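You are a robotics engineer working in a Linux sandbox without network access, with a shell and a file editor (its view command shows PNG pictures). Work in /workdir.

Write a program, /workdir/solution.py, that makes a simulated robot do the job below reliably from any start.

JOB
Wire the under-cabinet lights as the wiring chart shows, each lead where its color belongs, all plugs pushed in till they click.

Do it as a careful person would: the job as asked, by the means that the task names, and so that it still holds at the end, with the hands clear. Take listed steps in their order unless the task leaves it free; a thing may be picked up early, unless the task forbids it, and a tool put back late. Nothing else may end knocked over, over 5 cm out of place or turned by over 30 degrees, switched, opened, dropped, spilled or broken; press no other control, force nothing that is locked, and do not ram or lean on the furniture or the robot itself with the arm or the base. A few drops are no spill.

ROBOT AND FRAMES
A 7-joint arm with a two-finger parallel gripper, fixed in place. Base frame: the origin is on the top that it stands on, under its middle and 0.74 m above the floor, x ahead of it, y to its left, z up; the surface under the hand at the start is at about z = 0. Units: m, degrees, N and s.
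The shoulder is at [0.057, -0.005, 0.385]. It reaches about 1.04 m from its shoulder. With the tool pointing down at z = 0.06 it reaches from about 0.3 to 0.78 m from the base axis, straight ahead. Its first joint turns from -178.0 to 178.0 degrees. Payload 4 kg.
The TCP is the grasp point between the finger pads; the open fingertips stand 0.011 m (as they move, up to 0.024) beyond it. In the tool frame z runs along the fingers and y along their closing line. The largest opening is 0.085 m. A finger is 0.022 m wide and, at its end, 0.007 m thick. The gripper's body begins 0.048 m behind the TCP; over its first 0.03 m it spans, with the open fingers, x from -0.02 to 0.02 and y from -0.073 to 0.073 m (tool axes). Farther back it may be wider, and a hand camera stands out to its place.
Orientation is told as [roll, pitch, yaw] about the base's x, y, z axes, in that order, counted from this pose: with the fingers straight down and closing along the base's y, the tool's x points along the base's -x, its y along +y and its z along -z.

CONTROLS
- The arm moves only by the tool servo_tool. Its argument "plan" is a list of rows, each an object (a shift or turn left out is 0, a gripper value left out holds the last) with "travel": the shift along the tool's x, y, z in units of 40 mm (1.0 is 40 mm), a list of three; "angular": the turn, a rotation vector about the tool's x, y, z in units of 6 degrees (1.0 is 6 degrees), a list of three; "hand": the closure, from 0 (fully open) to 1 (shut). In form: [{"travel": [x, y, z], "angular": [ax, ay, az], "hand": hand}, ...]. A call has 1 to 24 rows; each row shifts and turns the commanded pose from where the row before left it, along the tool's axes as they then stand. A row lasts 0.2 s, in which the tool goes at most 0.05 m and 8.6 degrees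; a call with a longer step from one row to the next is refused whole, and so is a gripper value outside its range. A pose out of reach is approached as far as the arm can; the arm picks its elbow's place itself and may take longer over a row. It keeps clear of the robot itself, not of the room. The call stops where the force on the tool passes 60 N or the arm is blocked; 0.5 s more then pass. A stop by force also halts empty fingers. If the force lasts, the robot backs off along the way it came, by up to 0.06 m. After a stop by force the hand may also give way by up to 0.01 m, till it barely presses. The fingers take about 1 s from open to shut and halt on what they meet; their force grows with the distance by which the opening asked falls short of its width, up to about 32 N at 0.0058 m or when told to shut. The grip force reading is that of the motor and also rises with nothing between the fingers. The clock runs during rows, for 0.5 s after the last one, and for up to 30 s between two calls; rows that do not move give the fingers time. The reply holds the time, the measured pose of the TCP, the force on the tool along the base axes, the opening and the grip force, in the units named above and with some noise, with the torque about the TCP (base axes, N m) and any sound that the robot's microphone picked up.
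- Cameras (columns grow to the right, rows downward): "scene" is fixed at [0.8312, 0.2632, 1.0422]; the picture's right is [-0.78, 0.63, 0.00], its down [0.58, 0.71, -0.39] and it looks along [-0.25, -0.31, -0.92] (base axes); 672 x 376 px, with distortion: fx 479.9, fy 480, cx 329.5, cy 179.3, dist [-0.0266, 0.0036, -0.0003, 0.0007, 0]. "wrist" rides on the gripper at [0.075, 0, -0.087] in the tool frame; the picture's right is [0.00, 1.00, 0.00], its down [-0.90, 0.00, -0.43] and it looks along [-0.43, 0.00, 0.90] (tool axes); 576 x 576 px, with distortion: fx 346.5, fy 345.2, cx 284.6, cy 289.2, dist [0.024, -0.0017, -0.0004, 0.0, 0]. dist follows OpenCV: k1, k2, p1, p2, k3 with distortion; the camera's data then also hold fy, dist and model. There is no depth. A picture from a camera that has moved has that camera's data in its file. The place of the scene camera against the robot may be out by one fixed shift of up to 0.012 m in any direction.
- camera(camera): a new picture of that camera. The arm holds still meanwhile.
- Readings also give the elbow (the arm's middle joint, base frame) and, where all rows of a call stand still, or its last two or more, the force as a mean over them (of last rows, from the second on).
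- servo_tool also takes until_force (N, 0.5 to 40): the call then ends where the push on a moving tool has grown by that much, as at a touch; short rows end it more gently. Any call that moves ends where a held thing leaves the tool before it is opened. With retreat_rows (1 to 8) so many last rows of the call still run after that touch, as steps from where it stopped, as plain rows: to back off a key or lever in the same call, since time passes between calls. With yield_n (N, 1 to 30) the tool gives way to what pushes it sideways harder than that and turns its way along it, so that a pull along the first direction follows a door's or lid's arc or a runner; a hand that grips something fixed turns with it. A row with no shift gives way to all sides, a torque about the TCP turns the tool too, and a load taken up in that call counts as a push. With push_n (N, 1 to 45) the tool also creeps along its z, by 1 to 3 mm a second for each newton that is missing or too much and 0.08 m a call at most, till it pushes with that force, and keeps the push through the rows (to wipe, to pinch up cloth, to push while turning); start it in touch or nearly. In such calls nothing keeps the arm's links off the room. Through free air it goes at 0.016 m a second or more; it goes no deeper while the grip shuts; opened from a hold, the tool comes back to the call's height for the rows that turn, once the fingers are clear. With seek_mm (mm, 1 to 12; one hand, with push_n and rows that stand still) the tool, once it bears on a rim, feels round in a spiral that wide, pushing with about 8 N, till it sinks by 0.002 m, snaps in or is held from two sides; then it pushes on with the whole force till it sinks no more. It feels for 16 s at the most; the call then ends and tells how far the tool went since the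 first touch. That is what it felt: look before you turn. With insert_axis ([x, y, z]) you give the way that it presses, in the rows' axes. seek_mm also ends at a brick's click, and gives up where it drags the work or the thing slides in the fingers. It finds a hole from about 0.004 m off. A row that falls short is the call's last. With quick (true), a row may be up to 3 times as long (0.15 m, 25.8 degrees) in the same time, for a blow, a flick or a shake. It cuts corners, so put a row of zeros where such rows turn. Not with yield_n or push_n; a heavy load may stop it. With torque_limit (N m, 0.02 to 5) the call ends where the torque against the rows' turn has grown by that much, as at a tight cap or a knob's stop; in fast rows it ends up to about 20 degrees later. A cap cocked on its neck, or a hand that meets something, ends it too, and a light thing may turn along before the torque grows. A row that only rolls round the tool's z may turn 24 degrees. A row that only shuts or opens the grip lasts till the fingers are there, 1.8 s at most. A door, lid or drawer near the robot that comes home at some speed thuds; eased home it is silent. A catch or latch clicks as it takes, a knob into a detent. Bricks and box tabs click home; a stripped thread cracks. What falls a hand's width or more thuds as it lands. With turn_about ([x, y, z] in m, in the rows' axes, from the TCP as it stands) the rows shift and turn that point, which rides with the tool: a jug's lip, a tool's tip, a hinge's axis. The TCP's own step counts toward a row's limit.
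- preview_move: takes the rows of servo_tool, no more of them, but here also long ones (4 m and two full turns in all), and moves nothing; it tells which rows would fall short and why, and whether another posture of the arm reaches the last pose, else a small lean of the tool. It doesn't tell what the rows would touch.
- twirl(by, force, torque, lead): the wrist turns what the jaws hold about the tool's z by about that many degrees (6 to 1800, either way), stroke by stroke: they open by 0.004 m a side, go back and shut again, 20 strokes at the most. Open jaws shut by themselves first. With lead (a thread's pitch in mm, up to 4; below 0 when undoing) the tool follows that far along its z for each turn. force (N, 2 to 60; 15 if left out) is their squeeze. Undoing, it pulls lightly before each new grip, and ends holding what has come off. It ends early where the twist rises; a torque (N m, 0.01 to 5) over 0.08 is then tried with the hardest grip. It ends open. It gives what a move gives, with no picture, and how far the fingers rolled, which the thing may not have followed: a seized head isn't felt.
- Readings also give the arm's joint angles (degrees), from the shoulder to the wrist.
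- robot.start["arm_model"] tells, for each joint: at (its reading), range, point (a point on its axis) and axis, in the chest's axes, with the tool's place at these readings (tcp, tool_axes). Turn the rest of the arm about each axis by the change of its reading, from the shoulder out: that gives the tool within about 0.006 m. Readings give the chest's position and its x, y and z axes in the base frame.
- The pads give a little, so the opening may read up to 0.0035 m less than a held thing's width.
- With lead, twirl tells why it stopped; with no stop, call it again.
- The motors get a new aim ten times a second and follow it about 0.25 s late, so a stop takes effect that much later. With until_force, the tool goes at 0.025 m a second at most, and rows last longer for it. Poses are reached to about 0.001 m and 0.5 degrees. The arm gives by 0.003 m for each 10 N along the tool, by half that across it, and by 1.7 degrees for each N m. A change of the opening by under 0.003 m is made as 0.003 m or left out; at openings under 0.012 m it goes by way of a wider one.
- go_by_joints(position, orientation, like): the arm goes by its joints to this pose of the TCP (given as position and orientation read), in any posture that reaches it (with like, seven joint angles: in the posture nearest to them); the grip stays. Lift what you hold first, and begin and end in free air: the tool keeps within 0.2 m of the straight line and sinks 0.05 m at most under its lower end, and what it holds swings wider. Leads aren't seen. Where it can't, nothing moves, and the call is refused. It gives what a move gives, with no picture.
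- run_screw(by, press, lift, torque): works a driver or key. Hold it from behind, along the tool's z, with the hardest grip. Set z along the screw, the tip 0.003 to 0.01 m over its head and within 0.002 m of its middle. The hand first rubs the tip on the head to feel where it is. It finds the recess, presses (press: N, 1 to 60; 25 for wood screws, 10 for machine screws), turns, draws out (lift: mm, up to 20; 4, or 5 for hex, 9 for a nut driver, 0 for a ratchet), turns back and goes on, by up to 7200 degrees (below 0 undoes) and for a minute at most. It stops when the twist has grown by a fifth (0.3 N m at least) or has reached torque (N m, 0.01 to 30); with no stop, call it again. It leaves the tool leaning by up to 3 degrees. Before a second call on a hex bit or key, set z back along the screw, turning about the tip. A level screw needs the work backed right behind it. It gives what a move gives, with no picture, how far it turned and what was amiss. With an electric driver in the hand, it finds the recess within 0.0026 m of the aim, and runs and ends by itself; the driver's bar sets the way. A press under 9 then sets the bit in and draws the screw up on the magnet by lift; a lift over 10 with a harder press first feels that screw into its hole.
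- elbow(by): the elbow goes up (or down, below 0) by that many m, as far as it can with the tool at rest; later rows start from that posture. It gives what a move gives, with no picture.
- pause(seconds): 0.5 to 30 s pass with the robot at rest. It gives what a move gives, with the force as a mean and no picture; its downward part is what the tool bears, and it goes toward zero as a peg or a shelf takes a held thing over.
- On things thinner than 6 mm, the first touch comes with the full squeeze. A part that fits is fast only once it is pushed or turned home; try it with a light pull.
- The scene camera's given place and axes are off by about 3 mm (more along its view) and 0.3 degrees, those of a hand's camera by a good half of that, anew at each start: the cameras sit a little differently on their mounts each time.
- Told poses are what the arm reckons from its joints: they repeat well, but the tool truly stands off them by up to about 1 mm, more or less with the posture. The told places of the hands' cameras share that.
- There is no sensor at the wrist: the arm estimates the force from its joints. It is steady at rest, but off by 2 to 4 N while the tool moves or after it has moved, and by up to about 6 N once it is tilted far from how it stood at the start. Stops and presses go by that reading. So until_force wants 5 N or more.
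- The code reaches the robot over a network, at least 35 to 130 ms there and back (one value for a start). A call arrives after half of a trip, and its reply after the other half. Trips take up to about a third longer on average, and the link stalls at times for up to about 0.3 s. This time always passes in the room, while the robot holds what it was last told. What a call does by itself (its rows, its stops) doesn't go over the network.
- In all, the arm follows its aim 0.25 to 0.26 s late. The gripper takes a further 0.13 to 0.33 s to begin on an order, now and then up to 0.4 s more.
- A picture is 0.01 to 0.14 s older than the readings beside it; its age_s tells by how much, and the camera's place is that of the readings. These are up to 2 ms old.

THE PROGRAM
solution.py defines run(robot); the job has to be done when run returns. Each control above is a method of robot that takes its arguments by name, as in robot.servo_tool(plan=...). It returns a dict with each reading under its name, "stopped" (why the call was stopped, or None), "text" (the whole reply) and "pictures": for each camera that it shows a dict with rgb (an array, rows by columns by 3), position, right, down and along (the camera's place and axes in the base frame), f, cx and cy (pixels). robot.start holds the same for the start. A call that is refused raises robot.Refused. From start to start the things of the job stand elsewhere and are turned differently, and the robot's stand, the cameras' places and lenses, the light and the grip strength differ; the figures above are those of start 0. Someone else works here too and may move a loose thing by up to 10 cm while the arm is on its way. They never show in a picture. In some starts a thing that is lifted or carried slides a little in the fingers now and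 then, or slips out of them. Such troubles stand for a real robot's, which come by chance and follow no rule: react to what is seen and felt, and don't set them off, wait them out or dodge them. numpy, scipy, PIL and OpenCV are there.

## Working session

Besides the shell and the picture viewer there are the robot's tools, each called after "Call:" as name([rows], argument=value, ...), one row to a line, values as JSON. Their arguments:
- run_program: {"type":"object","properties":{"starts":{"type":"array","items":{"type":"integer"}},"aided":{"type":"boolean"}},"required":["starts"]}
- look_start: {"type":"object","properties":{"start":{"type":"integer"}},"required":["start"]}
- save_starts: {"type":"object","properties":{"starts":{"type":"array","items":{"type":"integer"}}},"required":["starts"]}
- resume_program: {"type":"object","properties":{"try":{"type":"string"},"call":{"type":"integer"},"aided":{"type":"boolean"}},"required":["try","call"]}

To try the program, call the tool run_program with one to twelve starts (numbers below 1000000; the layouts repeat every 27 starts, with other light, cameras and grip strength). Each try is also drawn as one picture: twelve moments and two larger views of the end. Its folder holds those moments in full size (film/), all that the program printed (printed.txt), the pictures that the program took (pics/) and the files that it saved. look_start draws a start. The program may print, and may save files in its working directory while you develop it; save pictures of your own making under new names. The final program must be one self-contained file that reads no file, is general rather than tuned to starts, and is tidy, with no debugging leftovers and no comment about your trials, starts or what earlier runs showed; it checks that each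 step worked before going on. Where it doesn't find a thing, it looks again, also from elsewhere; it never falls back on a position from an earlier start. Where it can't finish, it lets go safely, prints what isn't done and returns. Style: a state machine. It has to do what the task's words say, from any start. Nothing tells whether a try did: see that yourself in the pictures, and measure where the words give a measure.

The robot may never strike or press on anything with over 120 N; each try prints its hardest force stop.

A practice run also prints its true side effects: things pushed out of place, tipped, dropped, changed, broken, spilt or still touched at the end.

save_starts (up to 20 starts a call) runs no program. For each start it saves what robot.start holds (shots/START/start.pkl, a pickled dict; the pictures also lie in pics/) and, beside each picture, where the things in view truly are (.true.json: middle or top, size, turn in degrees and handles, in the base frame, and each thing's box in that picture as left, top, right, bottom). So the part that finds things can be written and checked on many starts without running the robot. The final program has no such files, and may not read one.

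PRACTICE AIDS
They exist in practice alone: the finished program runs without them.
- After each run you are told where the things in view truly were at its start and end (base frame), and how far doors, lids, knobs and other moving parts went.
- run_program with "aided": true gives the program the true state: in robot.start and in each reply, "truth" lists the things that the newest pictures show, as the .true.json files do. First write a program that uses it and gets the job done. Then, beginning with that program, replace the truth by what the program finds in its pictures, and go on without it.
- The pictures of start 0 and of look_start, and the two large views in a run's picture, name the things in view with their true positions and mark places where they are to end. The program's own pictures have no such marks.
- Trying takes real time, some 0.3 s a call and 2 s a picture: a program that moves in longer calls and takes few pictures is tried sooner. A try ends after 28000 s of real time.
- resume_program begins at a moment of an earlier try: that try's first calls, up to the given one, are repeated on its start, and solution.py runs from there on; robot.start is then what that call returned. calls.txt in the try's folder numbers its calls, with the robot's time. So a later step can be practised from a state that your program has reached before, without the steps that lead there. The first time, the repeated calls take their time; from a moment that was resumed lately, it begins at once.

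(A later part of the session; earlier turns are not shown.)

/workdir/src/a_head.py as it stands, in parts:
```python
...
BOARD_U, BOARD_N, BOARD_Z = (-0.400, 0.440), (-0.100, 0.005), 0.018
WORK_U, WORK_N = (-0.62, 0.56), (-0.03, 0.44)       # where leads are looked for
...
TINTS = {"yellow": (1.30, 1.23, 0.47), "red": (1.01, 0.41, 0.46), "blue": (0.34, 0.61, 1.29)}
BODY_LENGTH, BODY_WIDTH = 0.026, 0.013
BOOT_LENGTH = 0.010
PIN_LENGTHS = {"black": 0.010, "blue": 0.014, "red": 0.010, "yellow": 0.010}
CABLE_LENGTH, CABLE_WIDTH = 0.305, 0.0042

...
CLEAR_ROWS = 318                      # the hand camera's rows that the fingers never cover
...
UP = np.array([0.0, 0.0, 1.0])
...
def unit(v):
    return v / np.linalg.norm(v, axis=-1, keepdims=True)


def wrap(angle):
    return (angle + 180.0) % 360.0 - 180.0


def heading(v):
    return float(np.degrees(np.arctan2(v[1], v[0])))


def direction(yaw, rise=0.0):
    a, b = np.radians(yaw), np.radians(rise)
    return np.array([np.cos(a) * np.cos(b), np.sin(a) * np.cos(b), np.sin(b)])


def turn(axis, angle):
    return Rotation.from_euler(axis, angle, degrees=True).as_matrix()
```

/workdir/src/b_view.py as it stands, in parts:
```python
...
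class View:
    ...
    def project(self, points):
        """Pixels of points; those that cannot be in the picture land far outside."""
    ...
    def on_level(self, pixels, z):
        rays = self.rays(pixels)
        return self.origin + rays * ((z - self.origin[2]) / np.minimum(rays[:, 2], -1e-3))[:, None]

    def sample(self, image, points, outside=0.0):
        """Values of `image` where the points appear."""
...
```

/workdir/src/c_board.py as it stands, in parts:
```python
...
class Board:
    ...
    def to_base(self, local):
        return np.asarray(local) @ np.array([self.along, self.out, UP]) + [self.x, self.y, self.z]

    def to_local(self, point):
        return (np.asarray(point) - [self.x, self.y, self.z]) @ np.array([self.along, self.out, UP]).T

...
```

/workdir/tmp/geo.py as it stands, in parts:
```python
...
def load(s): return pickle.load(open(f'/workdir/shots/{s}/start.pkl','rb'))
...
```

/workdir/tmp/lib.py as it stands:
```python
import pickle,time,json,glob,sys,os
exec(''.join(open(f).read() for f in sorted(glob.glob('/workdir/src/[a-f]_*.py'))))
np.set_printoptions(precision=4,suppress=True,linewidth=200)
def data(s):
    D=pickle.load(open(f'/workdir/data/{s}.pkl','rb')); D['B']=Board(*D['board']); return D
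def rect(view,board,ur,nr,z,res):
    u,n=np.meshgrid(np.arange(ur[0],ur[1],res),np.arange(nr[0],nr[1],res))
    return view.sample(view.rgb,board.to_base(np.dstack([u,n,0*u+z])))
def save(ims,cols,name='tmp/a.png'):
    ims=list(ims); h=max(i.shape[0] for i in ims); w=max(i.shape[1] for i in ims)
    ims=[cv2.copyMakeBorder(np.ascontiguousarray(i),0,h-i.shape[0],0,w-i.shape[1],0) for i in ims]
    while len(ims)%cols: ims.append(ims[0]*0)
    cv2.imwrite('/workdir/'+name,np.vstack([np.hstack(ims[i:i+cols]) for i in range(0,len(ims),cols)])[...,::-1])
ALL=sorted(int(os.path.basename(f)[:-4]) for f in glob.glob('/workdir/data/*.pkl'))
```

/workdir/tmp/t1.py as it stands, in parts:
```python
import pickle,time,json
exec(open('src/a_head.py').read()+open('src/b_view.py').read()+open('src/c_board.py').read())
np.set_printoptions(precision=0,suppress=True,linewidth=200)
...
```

View /workdir/tmp/a.png

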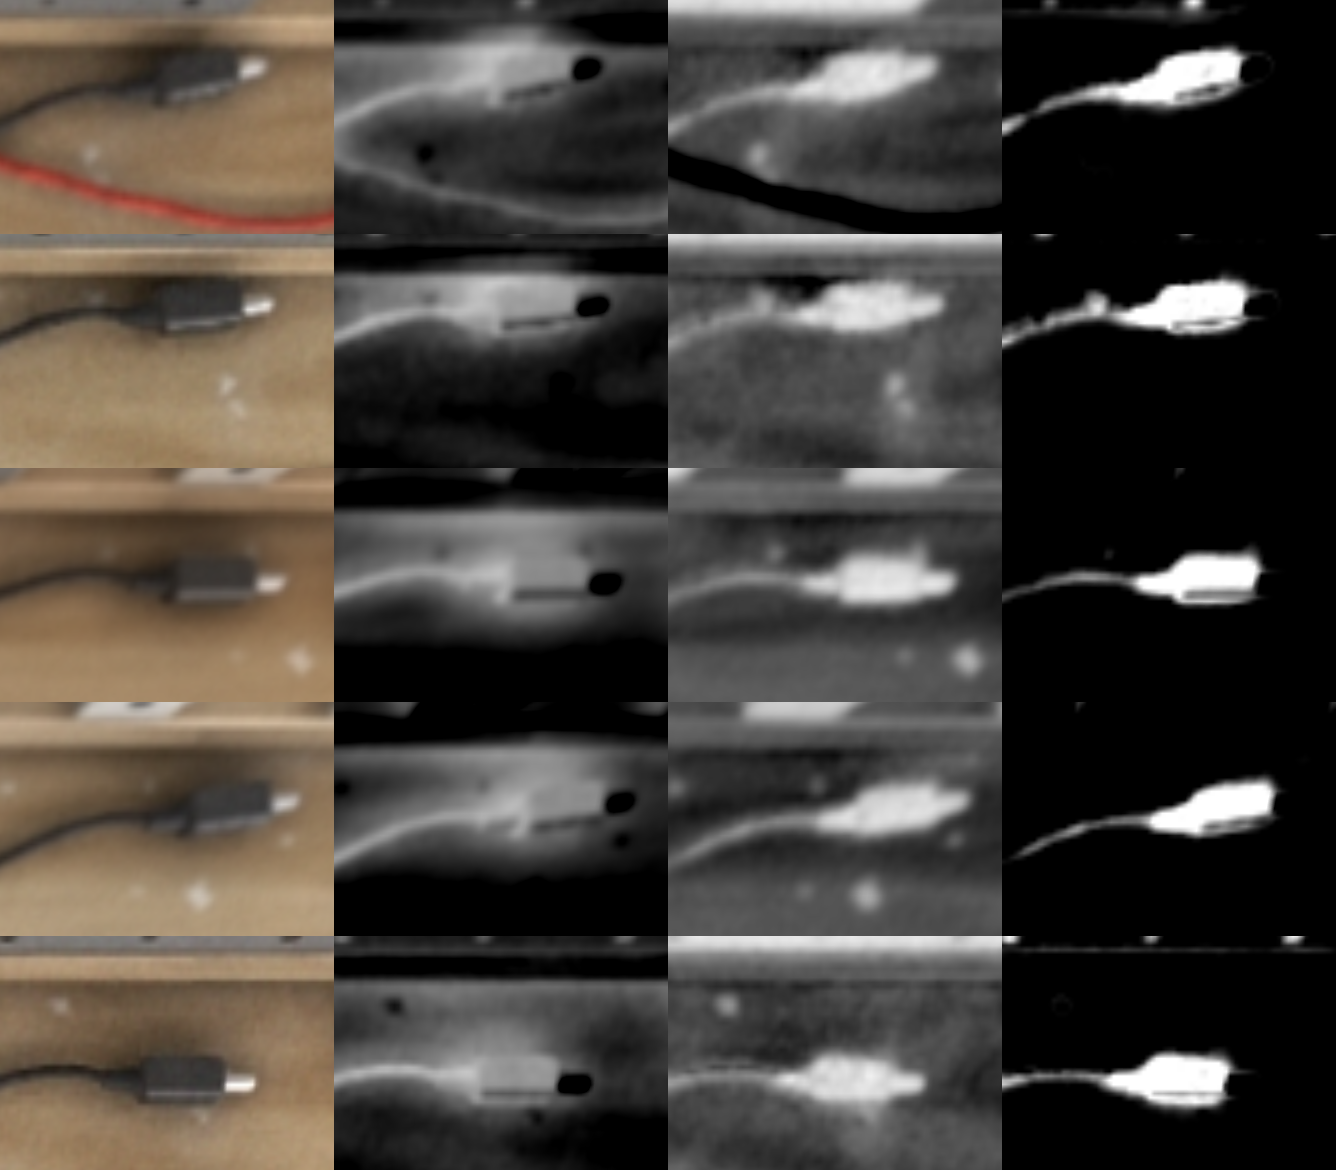

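```bash
cd /workdir; cat > src/d_leads.py <<'EOF'
# ---------------------------------------------------------------- the leads

class Look(View):
    """A hand camera picture, with how much of each pixel each lead colour covers."""

    def __init__(self, picture, mount, board):
        super().__init__(picture, mount)
        rgb = cv2.GaussianBlur(self.rgb.astype(np.float32), (0, 0), 0.7) + 1.0
        rows, columns = np.mgrid[4:CLEAR_ROWS:8, 4:rgb.shape[1]:8].reshape(2, -1)
        u, n, _ = board.to_local(self.on_level(np.c_[columns, rows], board.z)).T
        table = (n > 0.015) & (u > BOARD_U[0] - 0.1) & (u < BOARD_U[1])
        shown = rgb[rows, columns]
        tint = rgb / np.median(shown[table] if table.sum() > 50 else shown, 0)
        light = tint.mean(2)
        chroma = tint / light[..., None] - 1.0
        self.cover = {}
        for colour, due in TINTS.items():
            due = np.float32(due) / np.float32(due).mean() - 1.0
            share = chroma @ due / (due @ due)
            astray = np.linalg.norm(chroma - share[..., None] * due, axis=2) / np.linalg.norm(due)
            floor = 0.33 if colour == "blue" else 0.1
            self.cover[colour] = np.clip((share - 0.7 * astray - floor) / (0.8 - floor), 0, 1)
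        coloured = cv2.dilate(np.clip(2 * sum(self.cover.values()), 0, 1), np.ones((3, 3)))
        groove = 1.0 - light / cv2.morphologyEx(light, cv2.MORPH_CLOSE, np.ones((7, 7)))
        cool = np.clip((chroma[..., 2] - chroma[..., 0] - 0.07) / 0.22 + 2.0 * groove, 0, 1)
        self.cover["black"] = np.clip((0.95 - light) / 0.3, 0, 1) * cool * (1 - coloured)
        self.clutter = np.clip(sum(self.cover.values()), 0, 1)

    def read(self, image, points):
        """Like `sample`, but unknown (nan) outside the picture and where the fingers may be."""
        return self.sample(image[:CLEAR_ROWS], points, np.nan)


@dataclass
class Plug:
    colour: str
    centre: np.ndarray
    axis: np.ndarray                  # toward the pin
    score: float = 1.0

    @property
    def yaw(self):
        return heading(self.axis)

    @property
    def axes(self):
        side = unit(np.cross(UP, self.axis))
        return np.array([self.axis, side, np.cross(self.axis, side)]).T

    @property
    def tail(self):
        return self.centre - (BODY_LENGTH / 2 + BOOT_LENGTH) * self.axis

    def place(self, points):
        return self.centre + points @ self.axes.T


def rod(*sections):
    """Points on round sections (place along the axis, radius) of a part of the plug."""
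    return np.array([(x, r * np.cos(a), r * np.sin(a))
                     for x, r in sections for a in np.arange(12) * np.pi / 6])


def patch(xs, ys):
    return np.array([(x, y, 0.0) for x in xs for y in ys]) / 1000.0


BODY = np.array([np.multiply(signs, np.array([BODY_LENGTH, BODY_WIDTH, BODY_WIDTH]) / 2 - 0.0009 * (1 - face))
                 for signs in itertools.product((-1, 1), repeat=3) for face in np.eye(3)])
BOOT = rod((-BODY_LENGTH / 2, 0.0042), (-BODY_LENGTH / 2 - BOOT_LENGTH, 0.003))
PIN = rod((BODY_LENGTH / 2, 0.0033), (BODY_LENGTH / 2 + 0.015, 0.0033))
CORD = rod((-BODY_LENGTH / 2 - BOOT_LENGTH + 0.002, 0.004), (-BODY_LENGTH / 2 - BOOT_LENGTH - 0.012, 0.009))
# A plug from above: patches round its centre, and how much its colour there speaks for it.
PLUG_SIGNS = (
    (patch(range(-10, 11, 4), (-4.5, 0, 4.5)), 1.0),
    (patch(range(-10, 11, 4), (-11, 11)), -0.7),
    (patch((17, 20), (-5, 5)), -0.3),
    (patch((27, 30, 33), (-2, 0, 2)), -0.3),
    (patch((-16, -20, -24, -28), (-1, 1)), 0.4),
    (patch((-19, -23), (-8, 8)), -0.3),
)


def table_grid(board, step, z):
    u, n = np.meshgrid(np.arange(*WORK_U, step), np.arange(*WORK_N, step))
    return board.to_base(np.dstack([u, n, np.full(u.shape, z)]))


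def find_plugs(look, board, colour):
    """The loose plugs of one colour in a picture, taken to lie on the table."""
    grid = table_grid(board, 0.002, 0.008)
    cover = np.nan_to_num(look.read(look.cover[colour], grid))
    thick = cv2.blur(cover, (5, 5))
    u, n, _ = np.moveaxis(board.to_local(grid), -1, 0)
    thick[(n < BOARD_N[1] + 0.002) & (u > BOARD_U[0] - 0.005) & (u < BOARD_U[1] + 0.005)] = 0.0
    spots = grid[thick > 0.68][:6000]
    yaws = np.arange(0.0, 360.0, 7.5)
    scores = np.zeros((len(spots), len(yaws)))
    for index, yaw in enumerate(yaws if len(spots) else ()):
        for points, weight in PLUG_SIGNS:
            seen = look.read(look.cover[colour], spots[:, None] + points @ turn("z", yaw).T)
            scores[:, index] += weight * np.nan_to_num(seen, nan=float(weight < 0)).mean(1)
    plugs = []
    while scores.size and scores.max() > 0.8:
        spot, index = np.unravel_index(scores.argmax(), scores.shape)
        plugs.append(Plug(colour, spots[spot], direction(yaws[index]), scores.max()))
        along, across, _ = ((spots - spots[spot]) @ plugs[-1].axes).T
        scores[(np.abs(along) < 0.022) & (np.abs(across) < 0.010)] = 0.0
    return plugs


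def outside(pixels, corners):
    """How far pixels lie outside the convex outline round the corners."""
    hull = corners[cv2.convexHull(corners.astype(np.float32), returnPoints=False)[:, 0]]
    edges = np.roll(hull, -1, 0) - hull
    normals = unit(np.c_[edges[:, 1], -edges[:, 0]])
    return (pixels @ normals.T - (hull * normals).sum(1)).max(1)


def silhouette(look, plug, pixels):
    return np.minimum(*(outside(pixels, look.project(plug.place(part))) for part in (BODY, BOOT)))


def fit_plug(looks, plug, spread, last_row=CLEAR_ROWS):
    """Fits a plug's outline to the pictures.  Its score is how well they then agree.

    `spread` is how far it may be from where it is taken to be: along, across and
    up, then in yaw and in pitch.
    """
    axes, spread = plug.axes, np.array(spread)

    def moved(x):
        shift, (yaw, pitch) = x[:3] * spread[:3], x[3:5] * spread[3:]
        return Plug(plug.colour, plug.centre + axes @ shift, axes @ direction(yaw, pitch))

    def misses(x):
        return np.concatenate([
            weight * (np.clip(0.5 - (silhouette(look, moved(x), pixels) - x[5]) / blur, 0, 1) - seen)
            for look, pixels, seen, weight, blur in bands])

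    x = np.zeros(6)
    for band, softness in ((0.007, 0.006), (0.004, 0.002), (0.003, 0.0)):
        bands, now = [], moved(x)
        for look in looks:
            scale = look.focal[0] / np.linalg.norm(now.centre - look.origin)
            reach = np.arange(-int(0.032 * scale), int(0.032 * scale) + 1)
            pixels = np.round(look.project(now.centre)) + np.dstack(np.meshgrid(reach, reach)).reshape(-1, 2)
            pixels = pixels[((pixels >= 0) & (pixels < [look.rgb.shape[1], last_row])).all(1)]
            keep = np.abs(silhouette(look, now, pixels)) < band * scale
            for part in (PIN, CORD):
                keep &= outside(pixels, look.project(now.place(part))) > 0
            columns, rows = pixels[keep].astype(int).T
            seen = look.cover[plug.colour][rows, columns]
            weight = 1.0 - np.clip(look.clutter[rows, columns] - seen, 0, 1) * (plug.colour != "black")
            bands.append((look, pixels[keep], seen, weight, max(3.0, softness * scale)))
        if min(len(b[1]) for b in bands) < 50:
            return Plug(plug.colour, plug.centre, plug.axis, 0.0)
        x = least_squares(lambda x: np.r_[misses(x), x], x, loss="soft_l1", f_scale=0.4,
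                          diff_step=1e-3, max_nfev=15, ftol=1e-4).x
    fitted = moved(x)
    fitted.score = 1.0 - 2.0 * np.abs(misses(x)).mean()
    return fitted


class Trace:
    """The smooth ways along which a cable of the plug's colour may run on from it."""

    STEP = 0.005
    BENDS = np.array([-28.0, -18.0, -10.0, -4.0, 0.0, 4.0, 10.0, 18.0, 28.0])

    def __init__(self, blank, start, yaw):
        points, yaws, costs = np.array([start[:2]]), np.array([yaw]), np.zeros(1)
        self.steps = []
        for _ in range(int(1.15 * CABLE_LENGTH / self.STEP)):
            parents = np.repeat(np.arange(len(yaws)), len(self.BENDS))
            yaws = (yaws[:, None] + self.BENDS).ravel()
            points = points[parents] + self.STEP * np.c_[np.cos(np.radians(yaws)), np.sin(np.radians(yaws))]
            costs = (costs[:, None] + (self.BENDS / 16.0) ** 2).ravel() + 2.0 * blank(points)
            order = np.argsort(costs)
            cells = np.c_[points / 0.0012, yaws % 360.0 / 4.0][order].astype(np.int64) @ [1 << 40, 1 << 20, 1]
            keep = order[np.sort(np.unique(cells, return_index=True)[1])[:2500]]
            points, yaws, costs = points[keep], yaws[keep], costs[keep]
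            self.steps.append((points, yaws, costs, parents[keep]))

    def path(self, step, index):
        path = []
        for points, _, _, parents in self.steps[step::-1]:
            path.append(points[index])
            index = parents[index]
        return np.array(path[::-1])

    def open_ended(self):
        return self.path(int(0.9 * CABLE_LENGTH / self.STEP), 0)

    def reaching(self, end, yaw):
        """The cost and the course of the best way that arrives at `end` heading along `yaw`."""
        best = []
        for step, (points, yaws, costs, _) in enumerate(self.steps):
            total = (costs + np.sum((points - end[:2]) ** 2, 1) / 0.004 ** 2 + (wrap(yaws - yaw) / 25.0) ** 2
                     + (((step + 1) * self.STEP - CABLE_LENGTH) / 0.008) ** 2)
            best.append((total.min(), step, total.argmin()))
        cost, step, index = min(best)
        return cost, self.path(step, index)


class Survey:
    """What some pictures from above show of the leads."""

    def __init__(self, looks, board):
        self.looks, self.board = looks, board
        self.found, self.maps = {}, {}

    def plugs(self, colour):
        if colour not in self.found:
            seen = [(np.linalg.norm((plug.centre - look.origin)[:2]), plug, look)
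                    for look in self.looks for plug in find_plugs(look, self.board, colour)]
            plugs = []
            for _, plug, look in sorted(seen, key=lambda s: s[0]):
                plug = fit_plug([look], plug, (0.004, 0.004, 0.0002, 15.0, 0.5))
                if plug.score > 0.55 and all(np.linalg.norm(plug.centre - p.centre) > 0.011 for p in plugs):
                    plugs.append(plug)
            self.found[colour] = plugs
        return self.found[colour]

    def trace(self, plug):
        """Follows a plug's cable; another lead that hides it counts for little."""
        if plug.colour not in self.maps:
            grid = table_grid(self.board, 0.001, 0.003)
            ink = np.max([np.nan_to_num(look.read(np.maximum(look.cover[plug.colour], 0.6 * look.clutter), grid))
                          for look in self.looks], 0)
            self.maps[plug.colour] = np.clip(1.0 - cv2.GaussianBlur(ink, (0, 0), 1.0) / 0.85, 0, 1)

        def blank(points):
            u, n, _ = self.board.to_local(np.c_[points, np.zeros(len(points))]).T
            cells = [(n - WORK_N[0]) / 0.001, (u - WORK_U[0]) / 0.001]
            return ndimage.map_coordinates(self.maps[plug.colour], cells, order=1, cval=1.0)

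        return Trace(blank, self.apparent(plug.tail), plug.yaw + 180.0)

    def apparent(self, point):
        """Where on the table the nearest picture shows a point."""
        look = min(self.looks, key=lambda look: np.linalg.norm((point - look.origin)[:2]))
        return look.on_level(look.project(point), self.board.z + 0.003)[0]


EOF
cat > tmp/v5.py <<'EOF'
exec(open('/workdir/tmp/lib.py').read())
ims=[]
for s in ALL:
    D=data(s); B=D['B']; t=time.time()
    S=Survey([Look(p,D['mount'],B) for p in D['survey']],B)
    T=[x for f in ('scene','wrist') for x in json.load(open(f'shots/{s}/pics/000_{f}.true.json'))['things'] if 'plug' in x['name']]
    o=f'{s} '
    for c in PIN_LENGTHS:
        P=S.plugs(c); o+=f'| {c} {len(P)} '
        for p in P:
            d=[np.array(x['centre'])-p.centre for x in T if c in x['name']]
            d=min(d,key=np.linalg.norm)@p.axes*1000
            o+=f'{p.score:.2f}'+(f'({d[0]:.1f},{d[1]:.1f}) ' if np.linalg.norm(d)<30 else ' ')
    print(o,round(time.time()-t,1)); t=time.time(); o='    '
    for c in PIN_LENGTHS:
        P=S.plugs(c)
        for p in P[:(1 if c!='yellow' else 3)]:
            tr=S.trace(p); r=sorted([tr.reaching(S.apparent(q.tail),q.yaw) for q in P if q is not p],key=lambda r:r[0])
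            o+=c[:3]+' '+' '.join(f'{a:.0f}/{len(b)}' for a,b in r[:2])+' | '
    print(o,round(time.time()-t,1))
EOF
python tmp/v5.py
```

```text
1 | black 2 0.82(-0.2,2.2) 0.78(1.9,-1.2) | blue 2 0.84(1.0,1.4) 0.82(5.9,-1.5) | red 2 0.86(1.4,-1.0) 0.85(-0.5,1.2) | yellow 6 0.78 0.77(1.9,1.0) 0.76(-3.1,0.2) 0.79(1.5,-1.5) 0.70(2.5,1.4) 0.82  1.3
    bla 8/59 | blu 13/59 | red 6/59 | yel 7/60 257/39 | yel 47/67 186/43 | yel 1866/11 3192/5 |  2.0
2 | black 2 0.83(0.7,0.6) 0.74(-0.2,1.2) | blue 2 0.82(3.3,-0.3) 0.84(3.5,-0.9) | red 2 0.84(1.4,0.7) 0.85(-3.3,0.2) | yellow 6 0.82(0.5,-0.9) 0.79 0.79(-17.9,1.4) 0.75(2.5,0.3) 0.73(-1.5,-0.1) 0.74(-3.8,0.8)  1.4
    bla 19/59 | blu 20/59 | red 68/67 | yel 65/67 143/47 | yel 1838/35 2609/16 | yel 1043/22 2403/5 |  2.0
5 | black 2 0.77(0.5,0.8) 0.74(0.7,-0.9) | blue 2 0.86(1.9,-0.7) 0.86(3.9,1.1) | red 2 0.83(-1.3,0.1) 0.82(1.2,1.1) | yellow 6 0.77 0.82(-0.0,-0.8) 0.78(0.4,-0.1) 0.74 0.79(3.9,-0.2) 0.75(4.8,-0.7)  1.5
    bla 24/59 | blu 29/59 | red 15/59 | yel 549/30 1080/20 | yel 22/59 241/56 | yel 6/60 333/53 |  2.0
7 | black 2 0.80(0.8,-0.6) 0.80(-0.8,0.8) | blue 2 0.85(2.4,0.8) 0.85(2.1,0.6) | red 2 0.85(0.1,0.4) 0.81(3.4,-0.5) | yellow 5 0.79 0.73(-2.6,0.2) 0.78(3.0,-1.5) 0.73(2.8,0.3) 0.68(-1.2,1.0)  1.3
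    bla 5/60 | blu 9/60 | red 9/59 | yel 411/49 1930/5 | yel 1394/18 1885/6 | yel 47/67 78/51 |  1.9
10 | black 2 0.75(-1.6,2.6) 0.79(0.5,2.4) | blue 2 0.85(3.3,1.8) 0.82(3.1,-1.6) | red 2 0.84(0.5,-0.7) 0.74(2.8,0.8) | yellow 6 0.73(-4.8,0.3) 0.78 0.78(0.5,0.5) 0.83(0.8,-1.8) 0.80 0.71(2.8,0.8)  1.4
    bla 157/70 | blu 10/59 | red 5/59 | yel 752/27 939/24 | yel 6/60 306/55 | yel 52/67 308/70 |  1.9
12 | black 2 0.72(-4.0,0.0) 0.79(3.6,-0.2) | blue 2 0.84(5.5,0.8) 0.85(0.4,-0.1) | red 2 0.81(1.9,0.3) 0.82(-1.1,0.3) | yellow 6 0.77 0.82(3.3,0.3) 0.80(0.9,-2.1) 0.78(3.0,1.9) 0.76 0.67(1.0,-1.8)  1.4
    bla 4/60 | blu 10/60 | red 7/59 | yel 56/67 85/49 | yel 8/59 1099/70 | yel 5/59 85/49 |  1.9
14 | black 2 0.74(0.5,-0.3) 0.84(-0.8,-0.6) | blue 2 0.79(3.6,0.3) 0.83(3.9,-0.4) | red 2 0.79(3.0,-1.6) 0.76(-2.2,-0.5) | yellow 6 0.72 0.68(-2.7,-1.6) 0.73(-1.9,-0.9) 0.79(1.7,-2.5) 0.75 0.74(3.1,-0.4)  1.7
    bla 19/60 | blu 13/59 | red 51/67 | yel 326/38 763/23 | yel 1048/12 2495/10 | yel 1793/29 3194/29 |  2.0
16 | black 2 0.83(1.3,1.0) 0.72(-2.3,0.2) | blue 2 0.84(2.5,-0.5) 0.84(3.5,0.1) | red 2 0.86(1.6,1.6) 0.83(-0.1,0.7) | yellow 5 0.77(3.6,-0.4) 0.75(3.7,-0.5) 0.78(-1.7,1.9) 0.71(-0.2,1.7) 0.79  1.2
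    bla 57/67 | blu 14/59 | red 5/59 | yel 5/60 99/59 | yel 6/59 104/66 | yel 4/60 187/67 |  1.8
18 | black 2 0.81(0.3,-0.1) 0.79(-1.0,1.2) | blue 2 0.84(4.0,0.7) 0.83(2.1,-0.8) | red 2 0.80(2.9,-0.6) 0.84(-0.5,0.1) | yellow 5 0.74(0.0,0.3) 0.75(0.1,0.1) 0.80 0.83(3.4,-0.7) 0.72(3.6,-1.0)  1.2
    bla 2237/70 | blu 8/59 | red 5/59 | yel 6/60 1179/69 | yel 15/59 1060/57 | yel 577/32 814/70 |  1.9
21 | black 2 0.80(-0.7,0.6) 0.78(-1.9,0.3) | blue 2 0.84(3.4,0.5) 0.83(3.8,-0.9) | red 2 0.75(-1.6,0.2) 0.77(2.7,-0.8) | yellow 8 0.66 0.73 0.76(-2.8,1.2) 0.78(1.5,-0.3) 0.75 0.86 0.71(-0.1,-0.2) 0.67(-3.2,0.3)  2.2
    bla 52/67 | blu 10/59 | red 6064/70 | yel 72/70 215/41 | yel 47/67 1733/60 | yel 535/29 977/18 |  2.0
24 | black 2 0.75(0.8,-1.2) 0.80(1.4,0.5) | blue 2 0.84(4.6,0.6) 0.85(3.1,-1.8) | red 2 0.81(2.2,-0.3) 0.83(0.7,-0.4) | yellow 5 0.74 0.85(0.4,-0.3) 0.83(0.5,-0.8) 0.76(2.5,-1.6) 0.67(-5.4,0.8)  1.2
    bla 5/59 | blu 12/59 | red 5/59 | yel 2034/30 3167/21 | yel 10/60 254/70 | yel 53/67 150/61 |  2.0
25 | black 2 0.79(0.7,1.3) 0.82(-0.4,1.3) | blue 2 0.82(3.9,1.5) 0.85(2.5,-1.5) | red 2 0.76(3.1,0.1) 0.83(0.6,-1.9) | yellow 6 0.79(2.8,-0.2) 0.74 0.81(0.7,-0.9) 0.79(-0.6,0.0) 0.83 0.74(4.1,-0.3)  1.5
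    bla 8317/5 | blu 23/59 | red 11/59 | yel 6/59 255/40 | yel 15/59 256/39 | yel 24/59 803/28 |  1.9
26 | black 2 0.79(-0.1,-0.3) 0.80(1.3,1.5) | blue 2 0.84(3.1,1.5) 0.85(3.2,-0.9) | red 2 0.78(1.3,-1.6) 0.83(0.9,2.1) | yellow 5 0.58(-13.0,0.8) 0.73(-2.6,-0.9) 0.76 0.77(-2.9,-1.5) 0.74(1.8,-1.3)  1.6
    bla 15/59 | blu 10/59 | red 5/59 | yel 818/20 6404/5 | yel 607/29 1922/32 | yel 2056/7 3111/9 |  1.9
```

```bash
cd /workdir; cat > tmp/v6.py <<'EOF'
exec(open('/workdir/tmp/lib.py').read())
ims=[]
for s in [int(a) for a in sys.argv[1:]]:
    D=data(s); B=D['B']
    S=Survey([Look(p,D['mount'],B) for p in D['survey']],B)
    for v in S.looks:
        im=cv2.resize(v.rgb[:330],None,fx=1.5,fy=1.5,interpolation=cv2.INTER_CUBIC)
        for c in PIN_LENGTHS:
            for p in S.plugs(c):
                a,b=((v.project([p.centre,p.centre+0.03*p.axis])+0.5)*1.5).astype(int)
                cv2.arrowedLine(im,tuple(a),tuple(b),(0,255,0),1,tipLength=0.3)
        ims.append(im)
save(ims,2)
EOF
python tmp/v6.py 21 14 26
```

```text
(no output)
```

View /workdir/tmp/a.png

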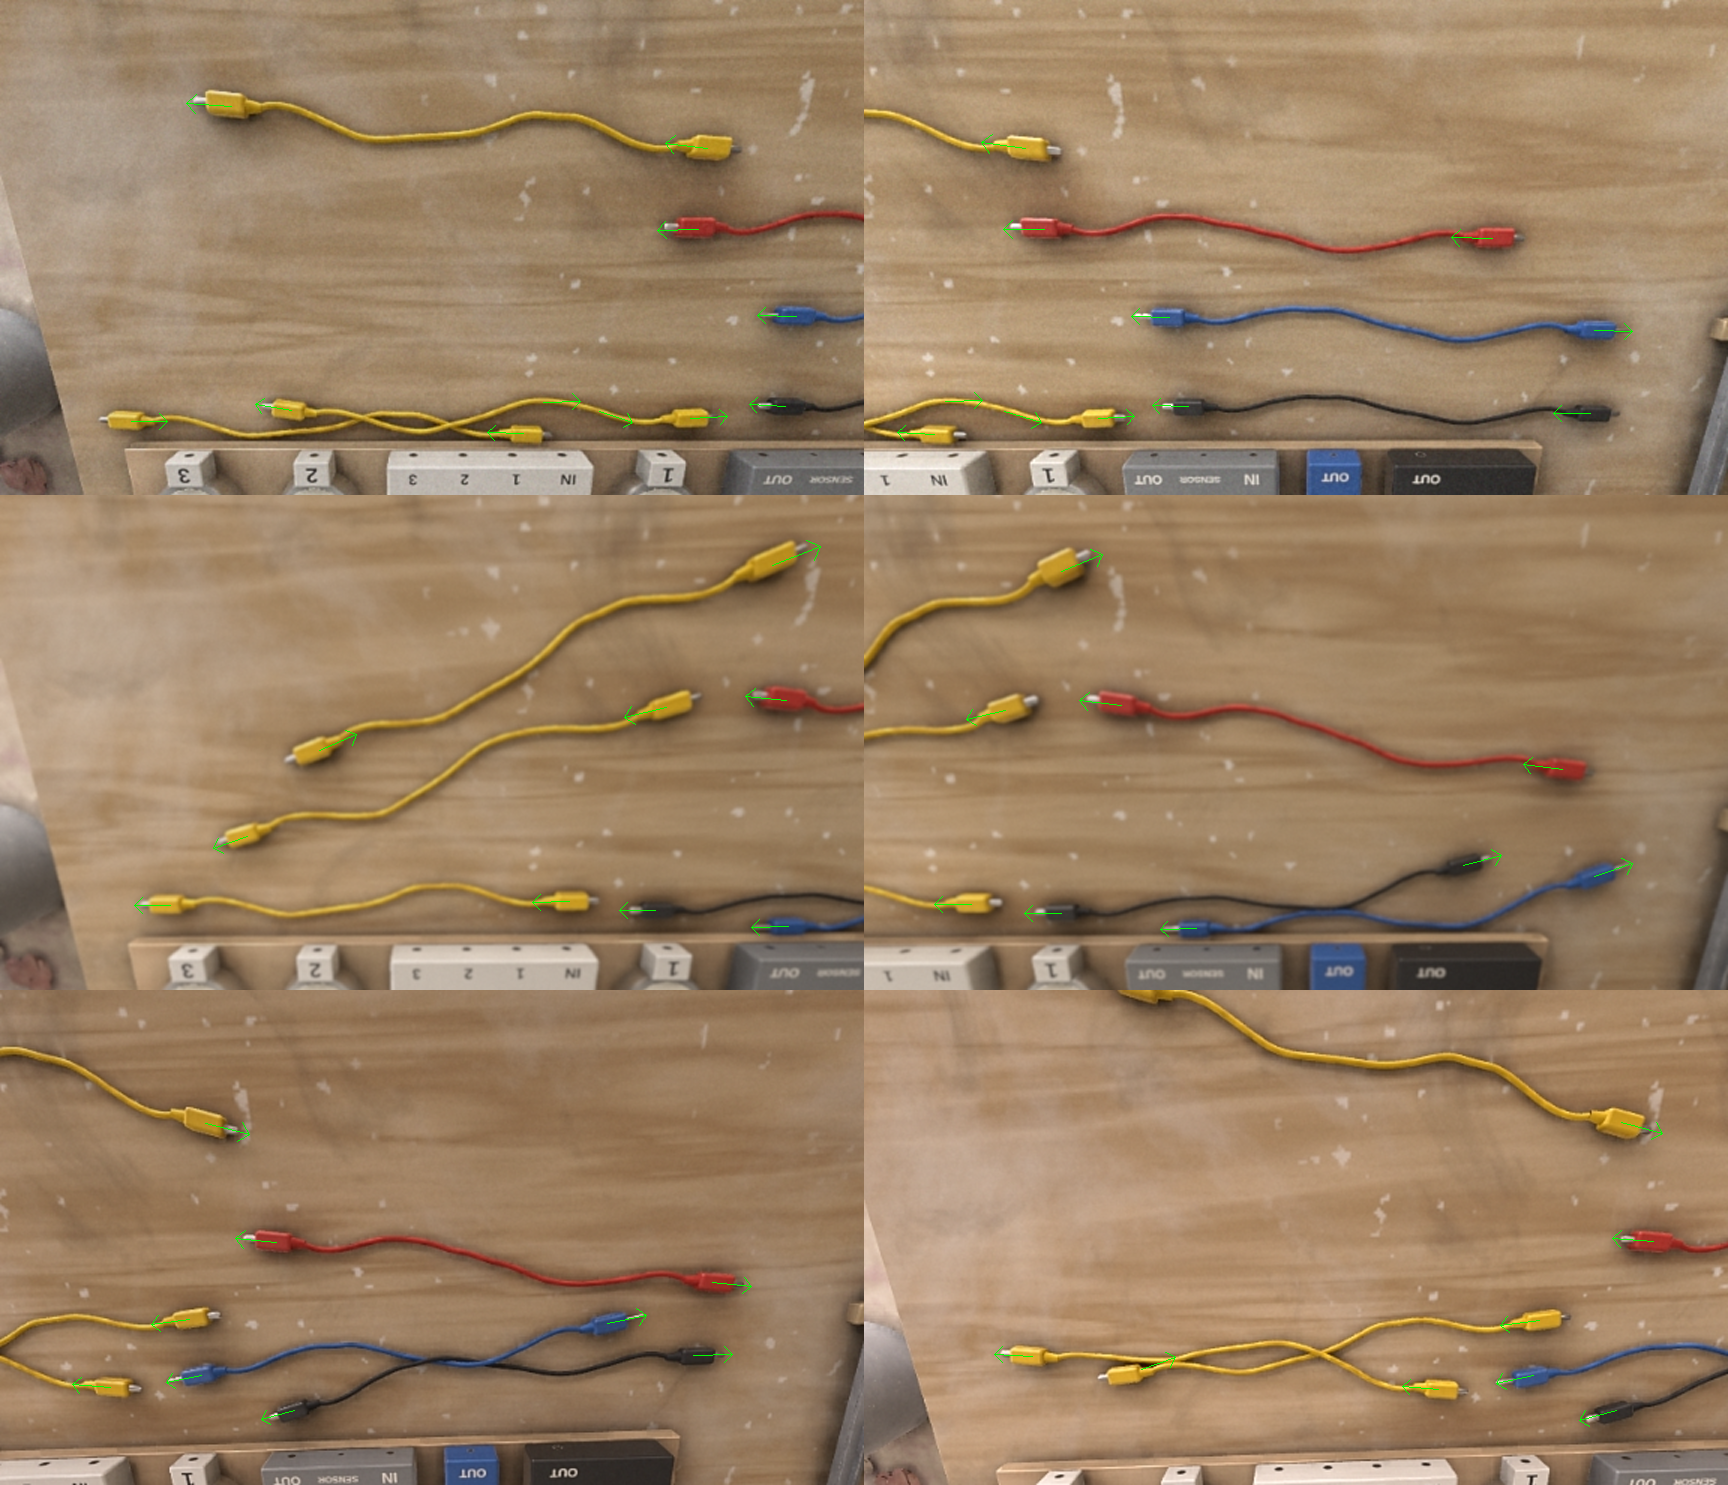

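```bash
cd /workdir; python - <<'EOF'
s=open('src/d_leads.py').read()
s=s.replace('''            floor = 0.33 if colour == "blue" else 0.1
            self.cover[colour] = np.clip((share - 0.7 * astray - floor) / (0.8 - floor), 0, 1)''','''            low, high = TINT_RANGES[colour]
            self.cover[colour] = np.clip((share - 0.7 * astray - low) / (high - low), 0, 1)''')
s=s.replace('''[(np.linalg.norm((plug.centre - look.origin)[:2]), plug, look)''','''[(0.5 * np.linalg.norm((plug.centre - look.origin)[:2]) - plug.score, plug, look)''')
s=s.replace("scores.max() > 0.8:","scores.max() > 0.85:").replace("(np.abs(along) < 0.022)","(np.abs(along) < 0.026)")
open('src/d_leads.py','w').write(s)
s=open('src/a_head.py').read()
s=s.replace('BODY_LENGTH, BODY_WIDTH =','TINT_RANGES = {"yellow": (0.25, 0.85), "red": (0.15, 0.75), "blue": (0.30, 0.70)}\nBODY_LENGTH, BODY_WIDTH =').replace('CABLE_LENGTH, CABLE_WIDTH = 0.305','CABLE_LENGTH, CABLE_WIDTH = 0.297')
open('src/a_head.py','w').write(s)
EOF
python tmp/v5.py
```

```text
1 | black 2 0.82(-0.2,2.2) 0.78(2.0,-1.3) | blue 2 0.83(1.1,1.5) 0.78(5.9,-1.6) | red 2 0.87(1.4,-1.0) 0.85(-0.5,1.2) | yellow 6 0.80 0.83(2.6,-0.1) 0.79(1.9,1.0) 0.78(1.7,-1.2) 0.84 0.69(4.1,0.4)  1.2
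    bla 7/59 | blu 6/59 | red 4/59 | yel 11/59 230/38 | yel 4/59 344/33 | yel 4/59 162/43 |  2.0
2 | black 2 0.83(0.7,0.6) 0.74(-0.3,1.2) | blue 2 0.81(3.4,-0.2) 0.81(3.5,-0.9) | red 2 0.85(1.4,0.7) 0.85(3.0,-0.2) | yellow 5 0.83(0.4,-0.9) 0.81 0.80(0.9,0.1) 0.78(2.8,-0.0) 0.79(3.8,-0.9)  1.1
    bla 17/59 | blu 4/59 | red 19/58 | yel 31/59 128/47 | yel 1801/34 2126/5 | yel 20/59 303/68 |  2.0
5 | black 2 0.71(-0.6,0.2) 0.73(0.1,-0.9) | blue 2 0.84(1.8,-0.7) 0.82(3.8,1.1) | red 2 0.83(1.2,1.1) 0.83(-1.3,0.1) | yellow 6 0.80(0.4,0.0) 0.84 0.82(0.1,-0.9) 0.83 0.83(3.6,-0.2) 0.79(4.5,-0.8)  1.4
    bla 22/59 | blu 7/59 | red 10/58 | yel 12/59 170/49 | yel 16/59 363/68 | yel 38/59 364/42 |  2.1
7 | black 2 0.80(-0.8,0.8) 0.80(0.8,-0.6) | blue 2 0.82(2.3,0.7) 0.82(4.5,-0.1) | red 2 0.86(0.1,0.4) 0.84(-0.2,-0.0) | yellow 5 0.80 0.80(1.3,-0.0) 0.72(0.8,-0.8) 0.81(3.1,-1.5) 0.72(3.0,-0.4)  1.2
    bla 3/59 | blu 4/59 | red 6/59 | yel 375/49 1437/5 | yel 6/59 524/51 | yel 24/59 455/62 |  1.9
10 | black 2 0.79(0.5,2.4) 0.71(1.7,-2.6) | blue 2 0.82(3.2,1.8) 0.79(3.1,-1.7) | red 2 0.85(0.5,-0.7) 0.86(0.7,1.8) | yellow 5 0.79(1.6,-0.0) 0.80(0.8,-1.7) 0.82 0.77(2.0,-0.1) 0.72(2.9,0.2)  1.1
    bla 6/59 | blu 3/59 | red 4/59 | yel 8/59 347/68 | yel 20/59 492/55 | yel 865/20 1209/62 |  1.9
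12 | black 2 0.79(3.6,-0.2) 0.72(-4.0,0.1) | blue 2 0.81(5.5,0.7) 0.82(0.5,-0.1) | red 2 0.83(1.9,0.3) 0.68(1.2,-0.5) | yellow 6 0.81(3.0,2.1) 0.80 0.81(3.5,0.4) 0.82(1.2,-2.1) 0.68(1.2,-2.4) 0.81  1.3
    bla 3/59 | blu 4/59 | red 4/58 | yel 5/59 165/68 | yel 13/59 75/49 | yel 19/59 869/61 |  1.9
14 | black 2 0.74(0.5,-0.3) 0.83(0.4,0.1) | blue 2 0.77(3.1,0.4) 0.80(4.0,-0.4) | red 2 0.83(1.7,0.4) 0.81(3.0,-1.6) | yellow 6 0.75(1.7,1.6) 0.78 0.80 0.85(0.8,0.8) 0.82(1.7,-2.5) 0.76(3.6,-1.2)  1.2
    bla 19/59 | blu 3/59 | red 5/59 | yel 17/59 143/52 | yel 6/58 149/68 | yel 6/58 222/53 |  2.0
16 | black 2 0.83(1.3,1.0) 0.69(2.1,-0.2) | blue 2 0.82(2.5,-0.5) 0.82(3.3,0.1) | red 2 0.87(1.6,1.6) 0.85(0.1,0.7) | yellow 5 0.85(1.3,0.3) 0.74(1.4,-0.3) 0.77(3.5,-0.3) 0.80 0.77(3.6,-0.6)  1.2
    bla 9/59 | blu 4/59 | red 3/59 | yel 6/59 189/64 | yel 12/59 394/59 | yel 6/59 93/59 |  2.1
18 | black 2 0.78(-0.6,0.2) 0.79(-1.0,1.2) | blue 2 0.79(2.0,-0.8) 0.81(3.9,0.8) | red 2 0.86(-0.5,0.1) 0.83(0.5,0.6) | yellow 5 0.79 0.76(-0.2,0.3) 0.72(-0.2,0.5) 0.85(3.3,-0.6) 0.77(3.4,-1.1)  1.2
    bla 3/60 | blu 3/59 | red 3/59 | yel 548/33 873/68 | yel 8/59 1168/67 | yel 27/59 1041/59 |  1.9
21 | black 2 0.80(-0.7,0.6) 0.76(2.1,-0.3) | blue 2 0.83(3.4,0.6) 0.80(3.7,-1.0) | red 2 0.84(1.2,-0.2) 0.83(0.4,0.7) | yellow 6 0.76(0.9,-1.2) 0.82 0.75 0.78(2.1,-0.3) 0.78(1.6,-0.3) 0.70(3.0,-0.3)  1.4
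    bla 3/59 | blu 3/59 | red 3/59 | yel 6/59 228/39 | yel 4/59 2127/50 | yel 4/59 1957/61 |  1.9
24 | black 2 0.80(-0.6,0.6) 0.76(0.8,-1.2) | blue 2 0.82(3.2,-1.9) 0.81(2.6,1.7) | red 2 0.84(0.7,-0.4) 0.85(0.6,1.3) | yellow 5 0.85(0.5,-0.3) 0.75 0.80(0.6,-0.8) 0.69(4.9,-0.9) 0.80(2.8,-1.8)  1.1
    bla 3/59 | blu 4/59 | red 4/59 | yel 21/59 221/65 | yel 1987/30 3103/22 | yel 15/59 152/60 |  1.9
25 | black 2 0.79(-1.0,-1.3) 0.82(-0.4,1.3) | blue 2 0.80(3.5,1.5) 0.82(2.5,-1.6) | red 2 0.85(0.7,-1.9) 0.81(0.9,1.0) | yellow 6 0.84(1.1,-1.0) 0.82(1.0,-0.8) 0.81(2.6,-0.1) 0.66 0.85 0.79(4.7,-0.4)  1.4
    bla 11/59 | blu 6/59 | red 5/59 | yel 8/58 344/35 | yel 41/58 729/29 | yel 7/58 232/39 |  1.9
26 | black 2 0.79(-0.1,-0.3) 0.80(1.3,1.5) | blue 2 0.80(3.1,1.4) 0.80(0.7,-1.3) | red 2 0.84(0.9,2.1) 0.79(1.3,-1.6) | yellow 5 0.77 0.85(2.5,1.6) 0.83(1.9,0.9) 0.73(2.4,-1.8) 0.56(-13.9,1.2)  1.3
    bla 14/59 | blu 6/59 | red 4/59 | yel 1998/8 2937/34 | yel 51/65 87/68 | yel 9/59 50/53 |  1.9
```

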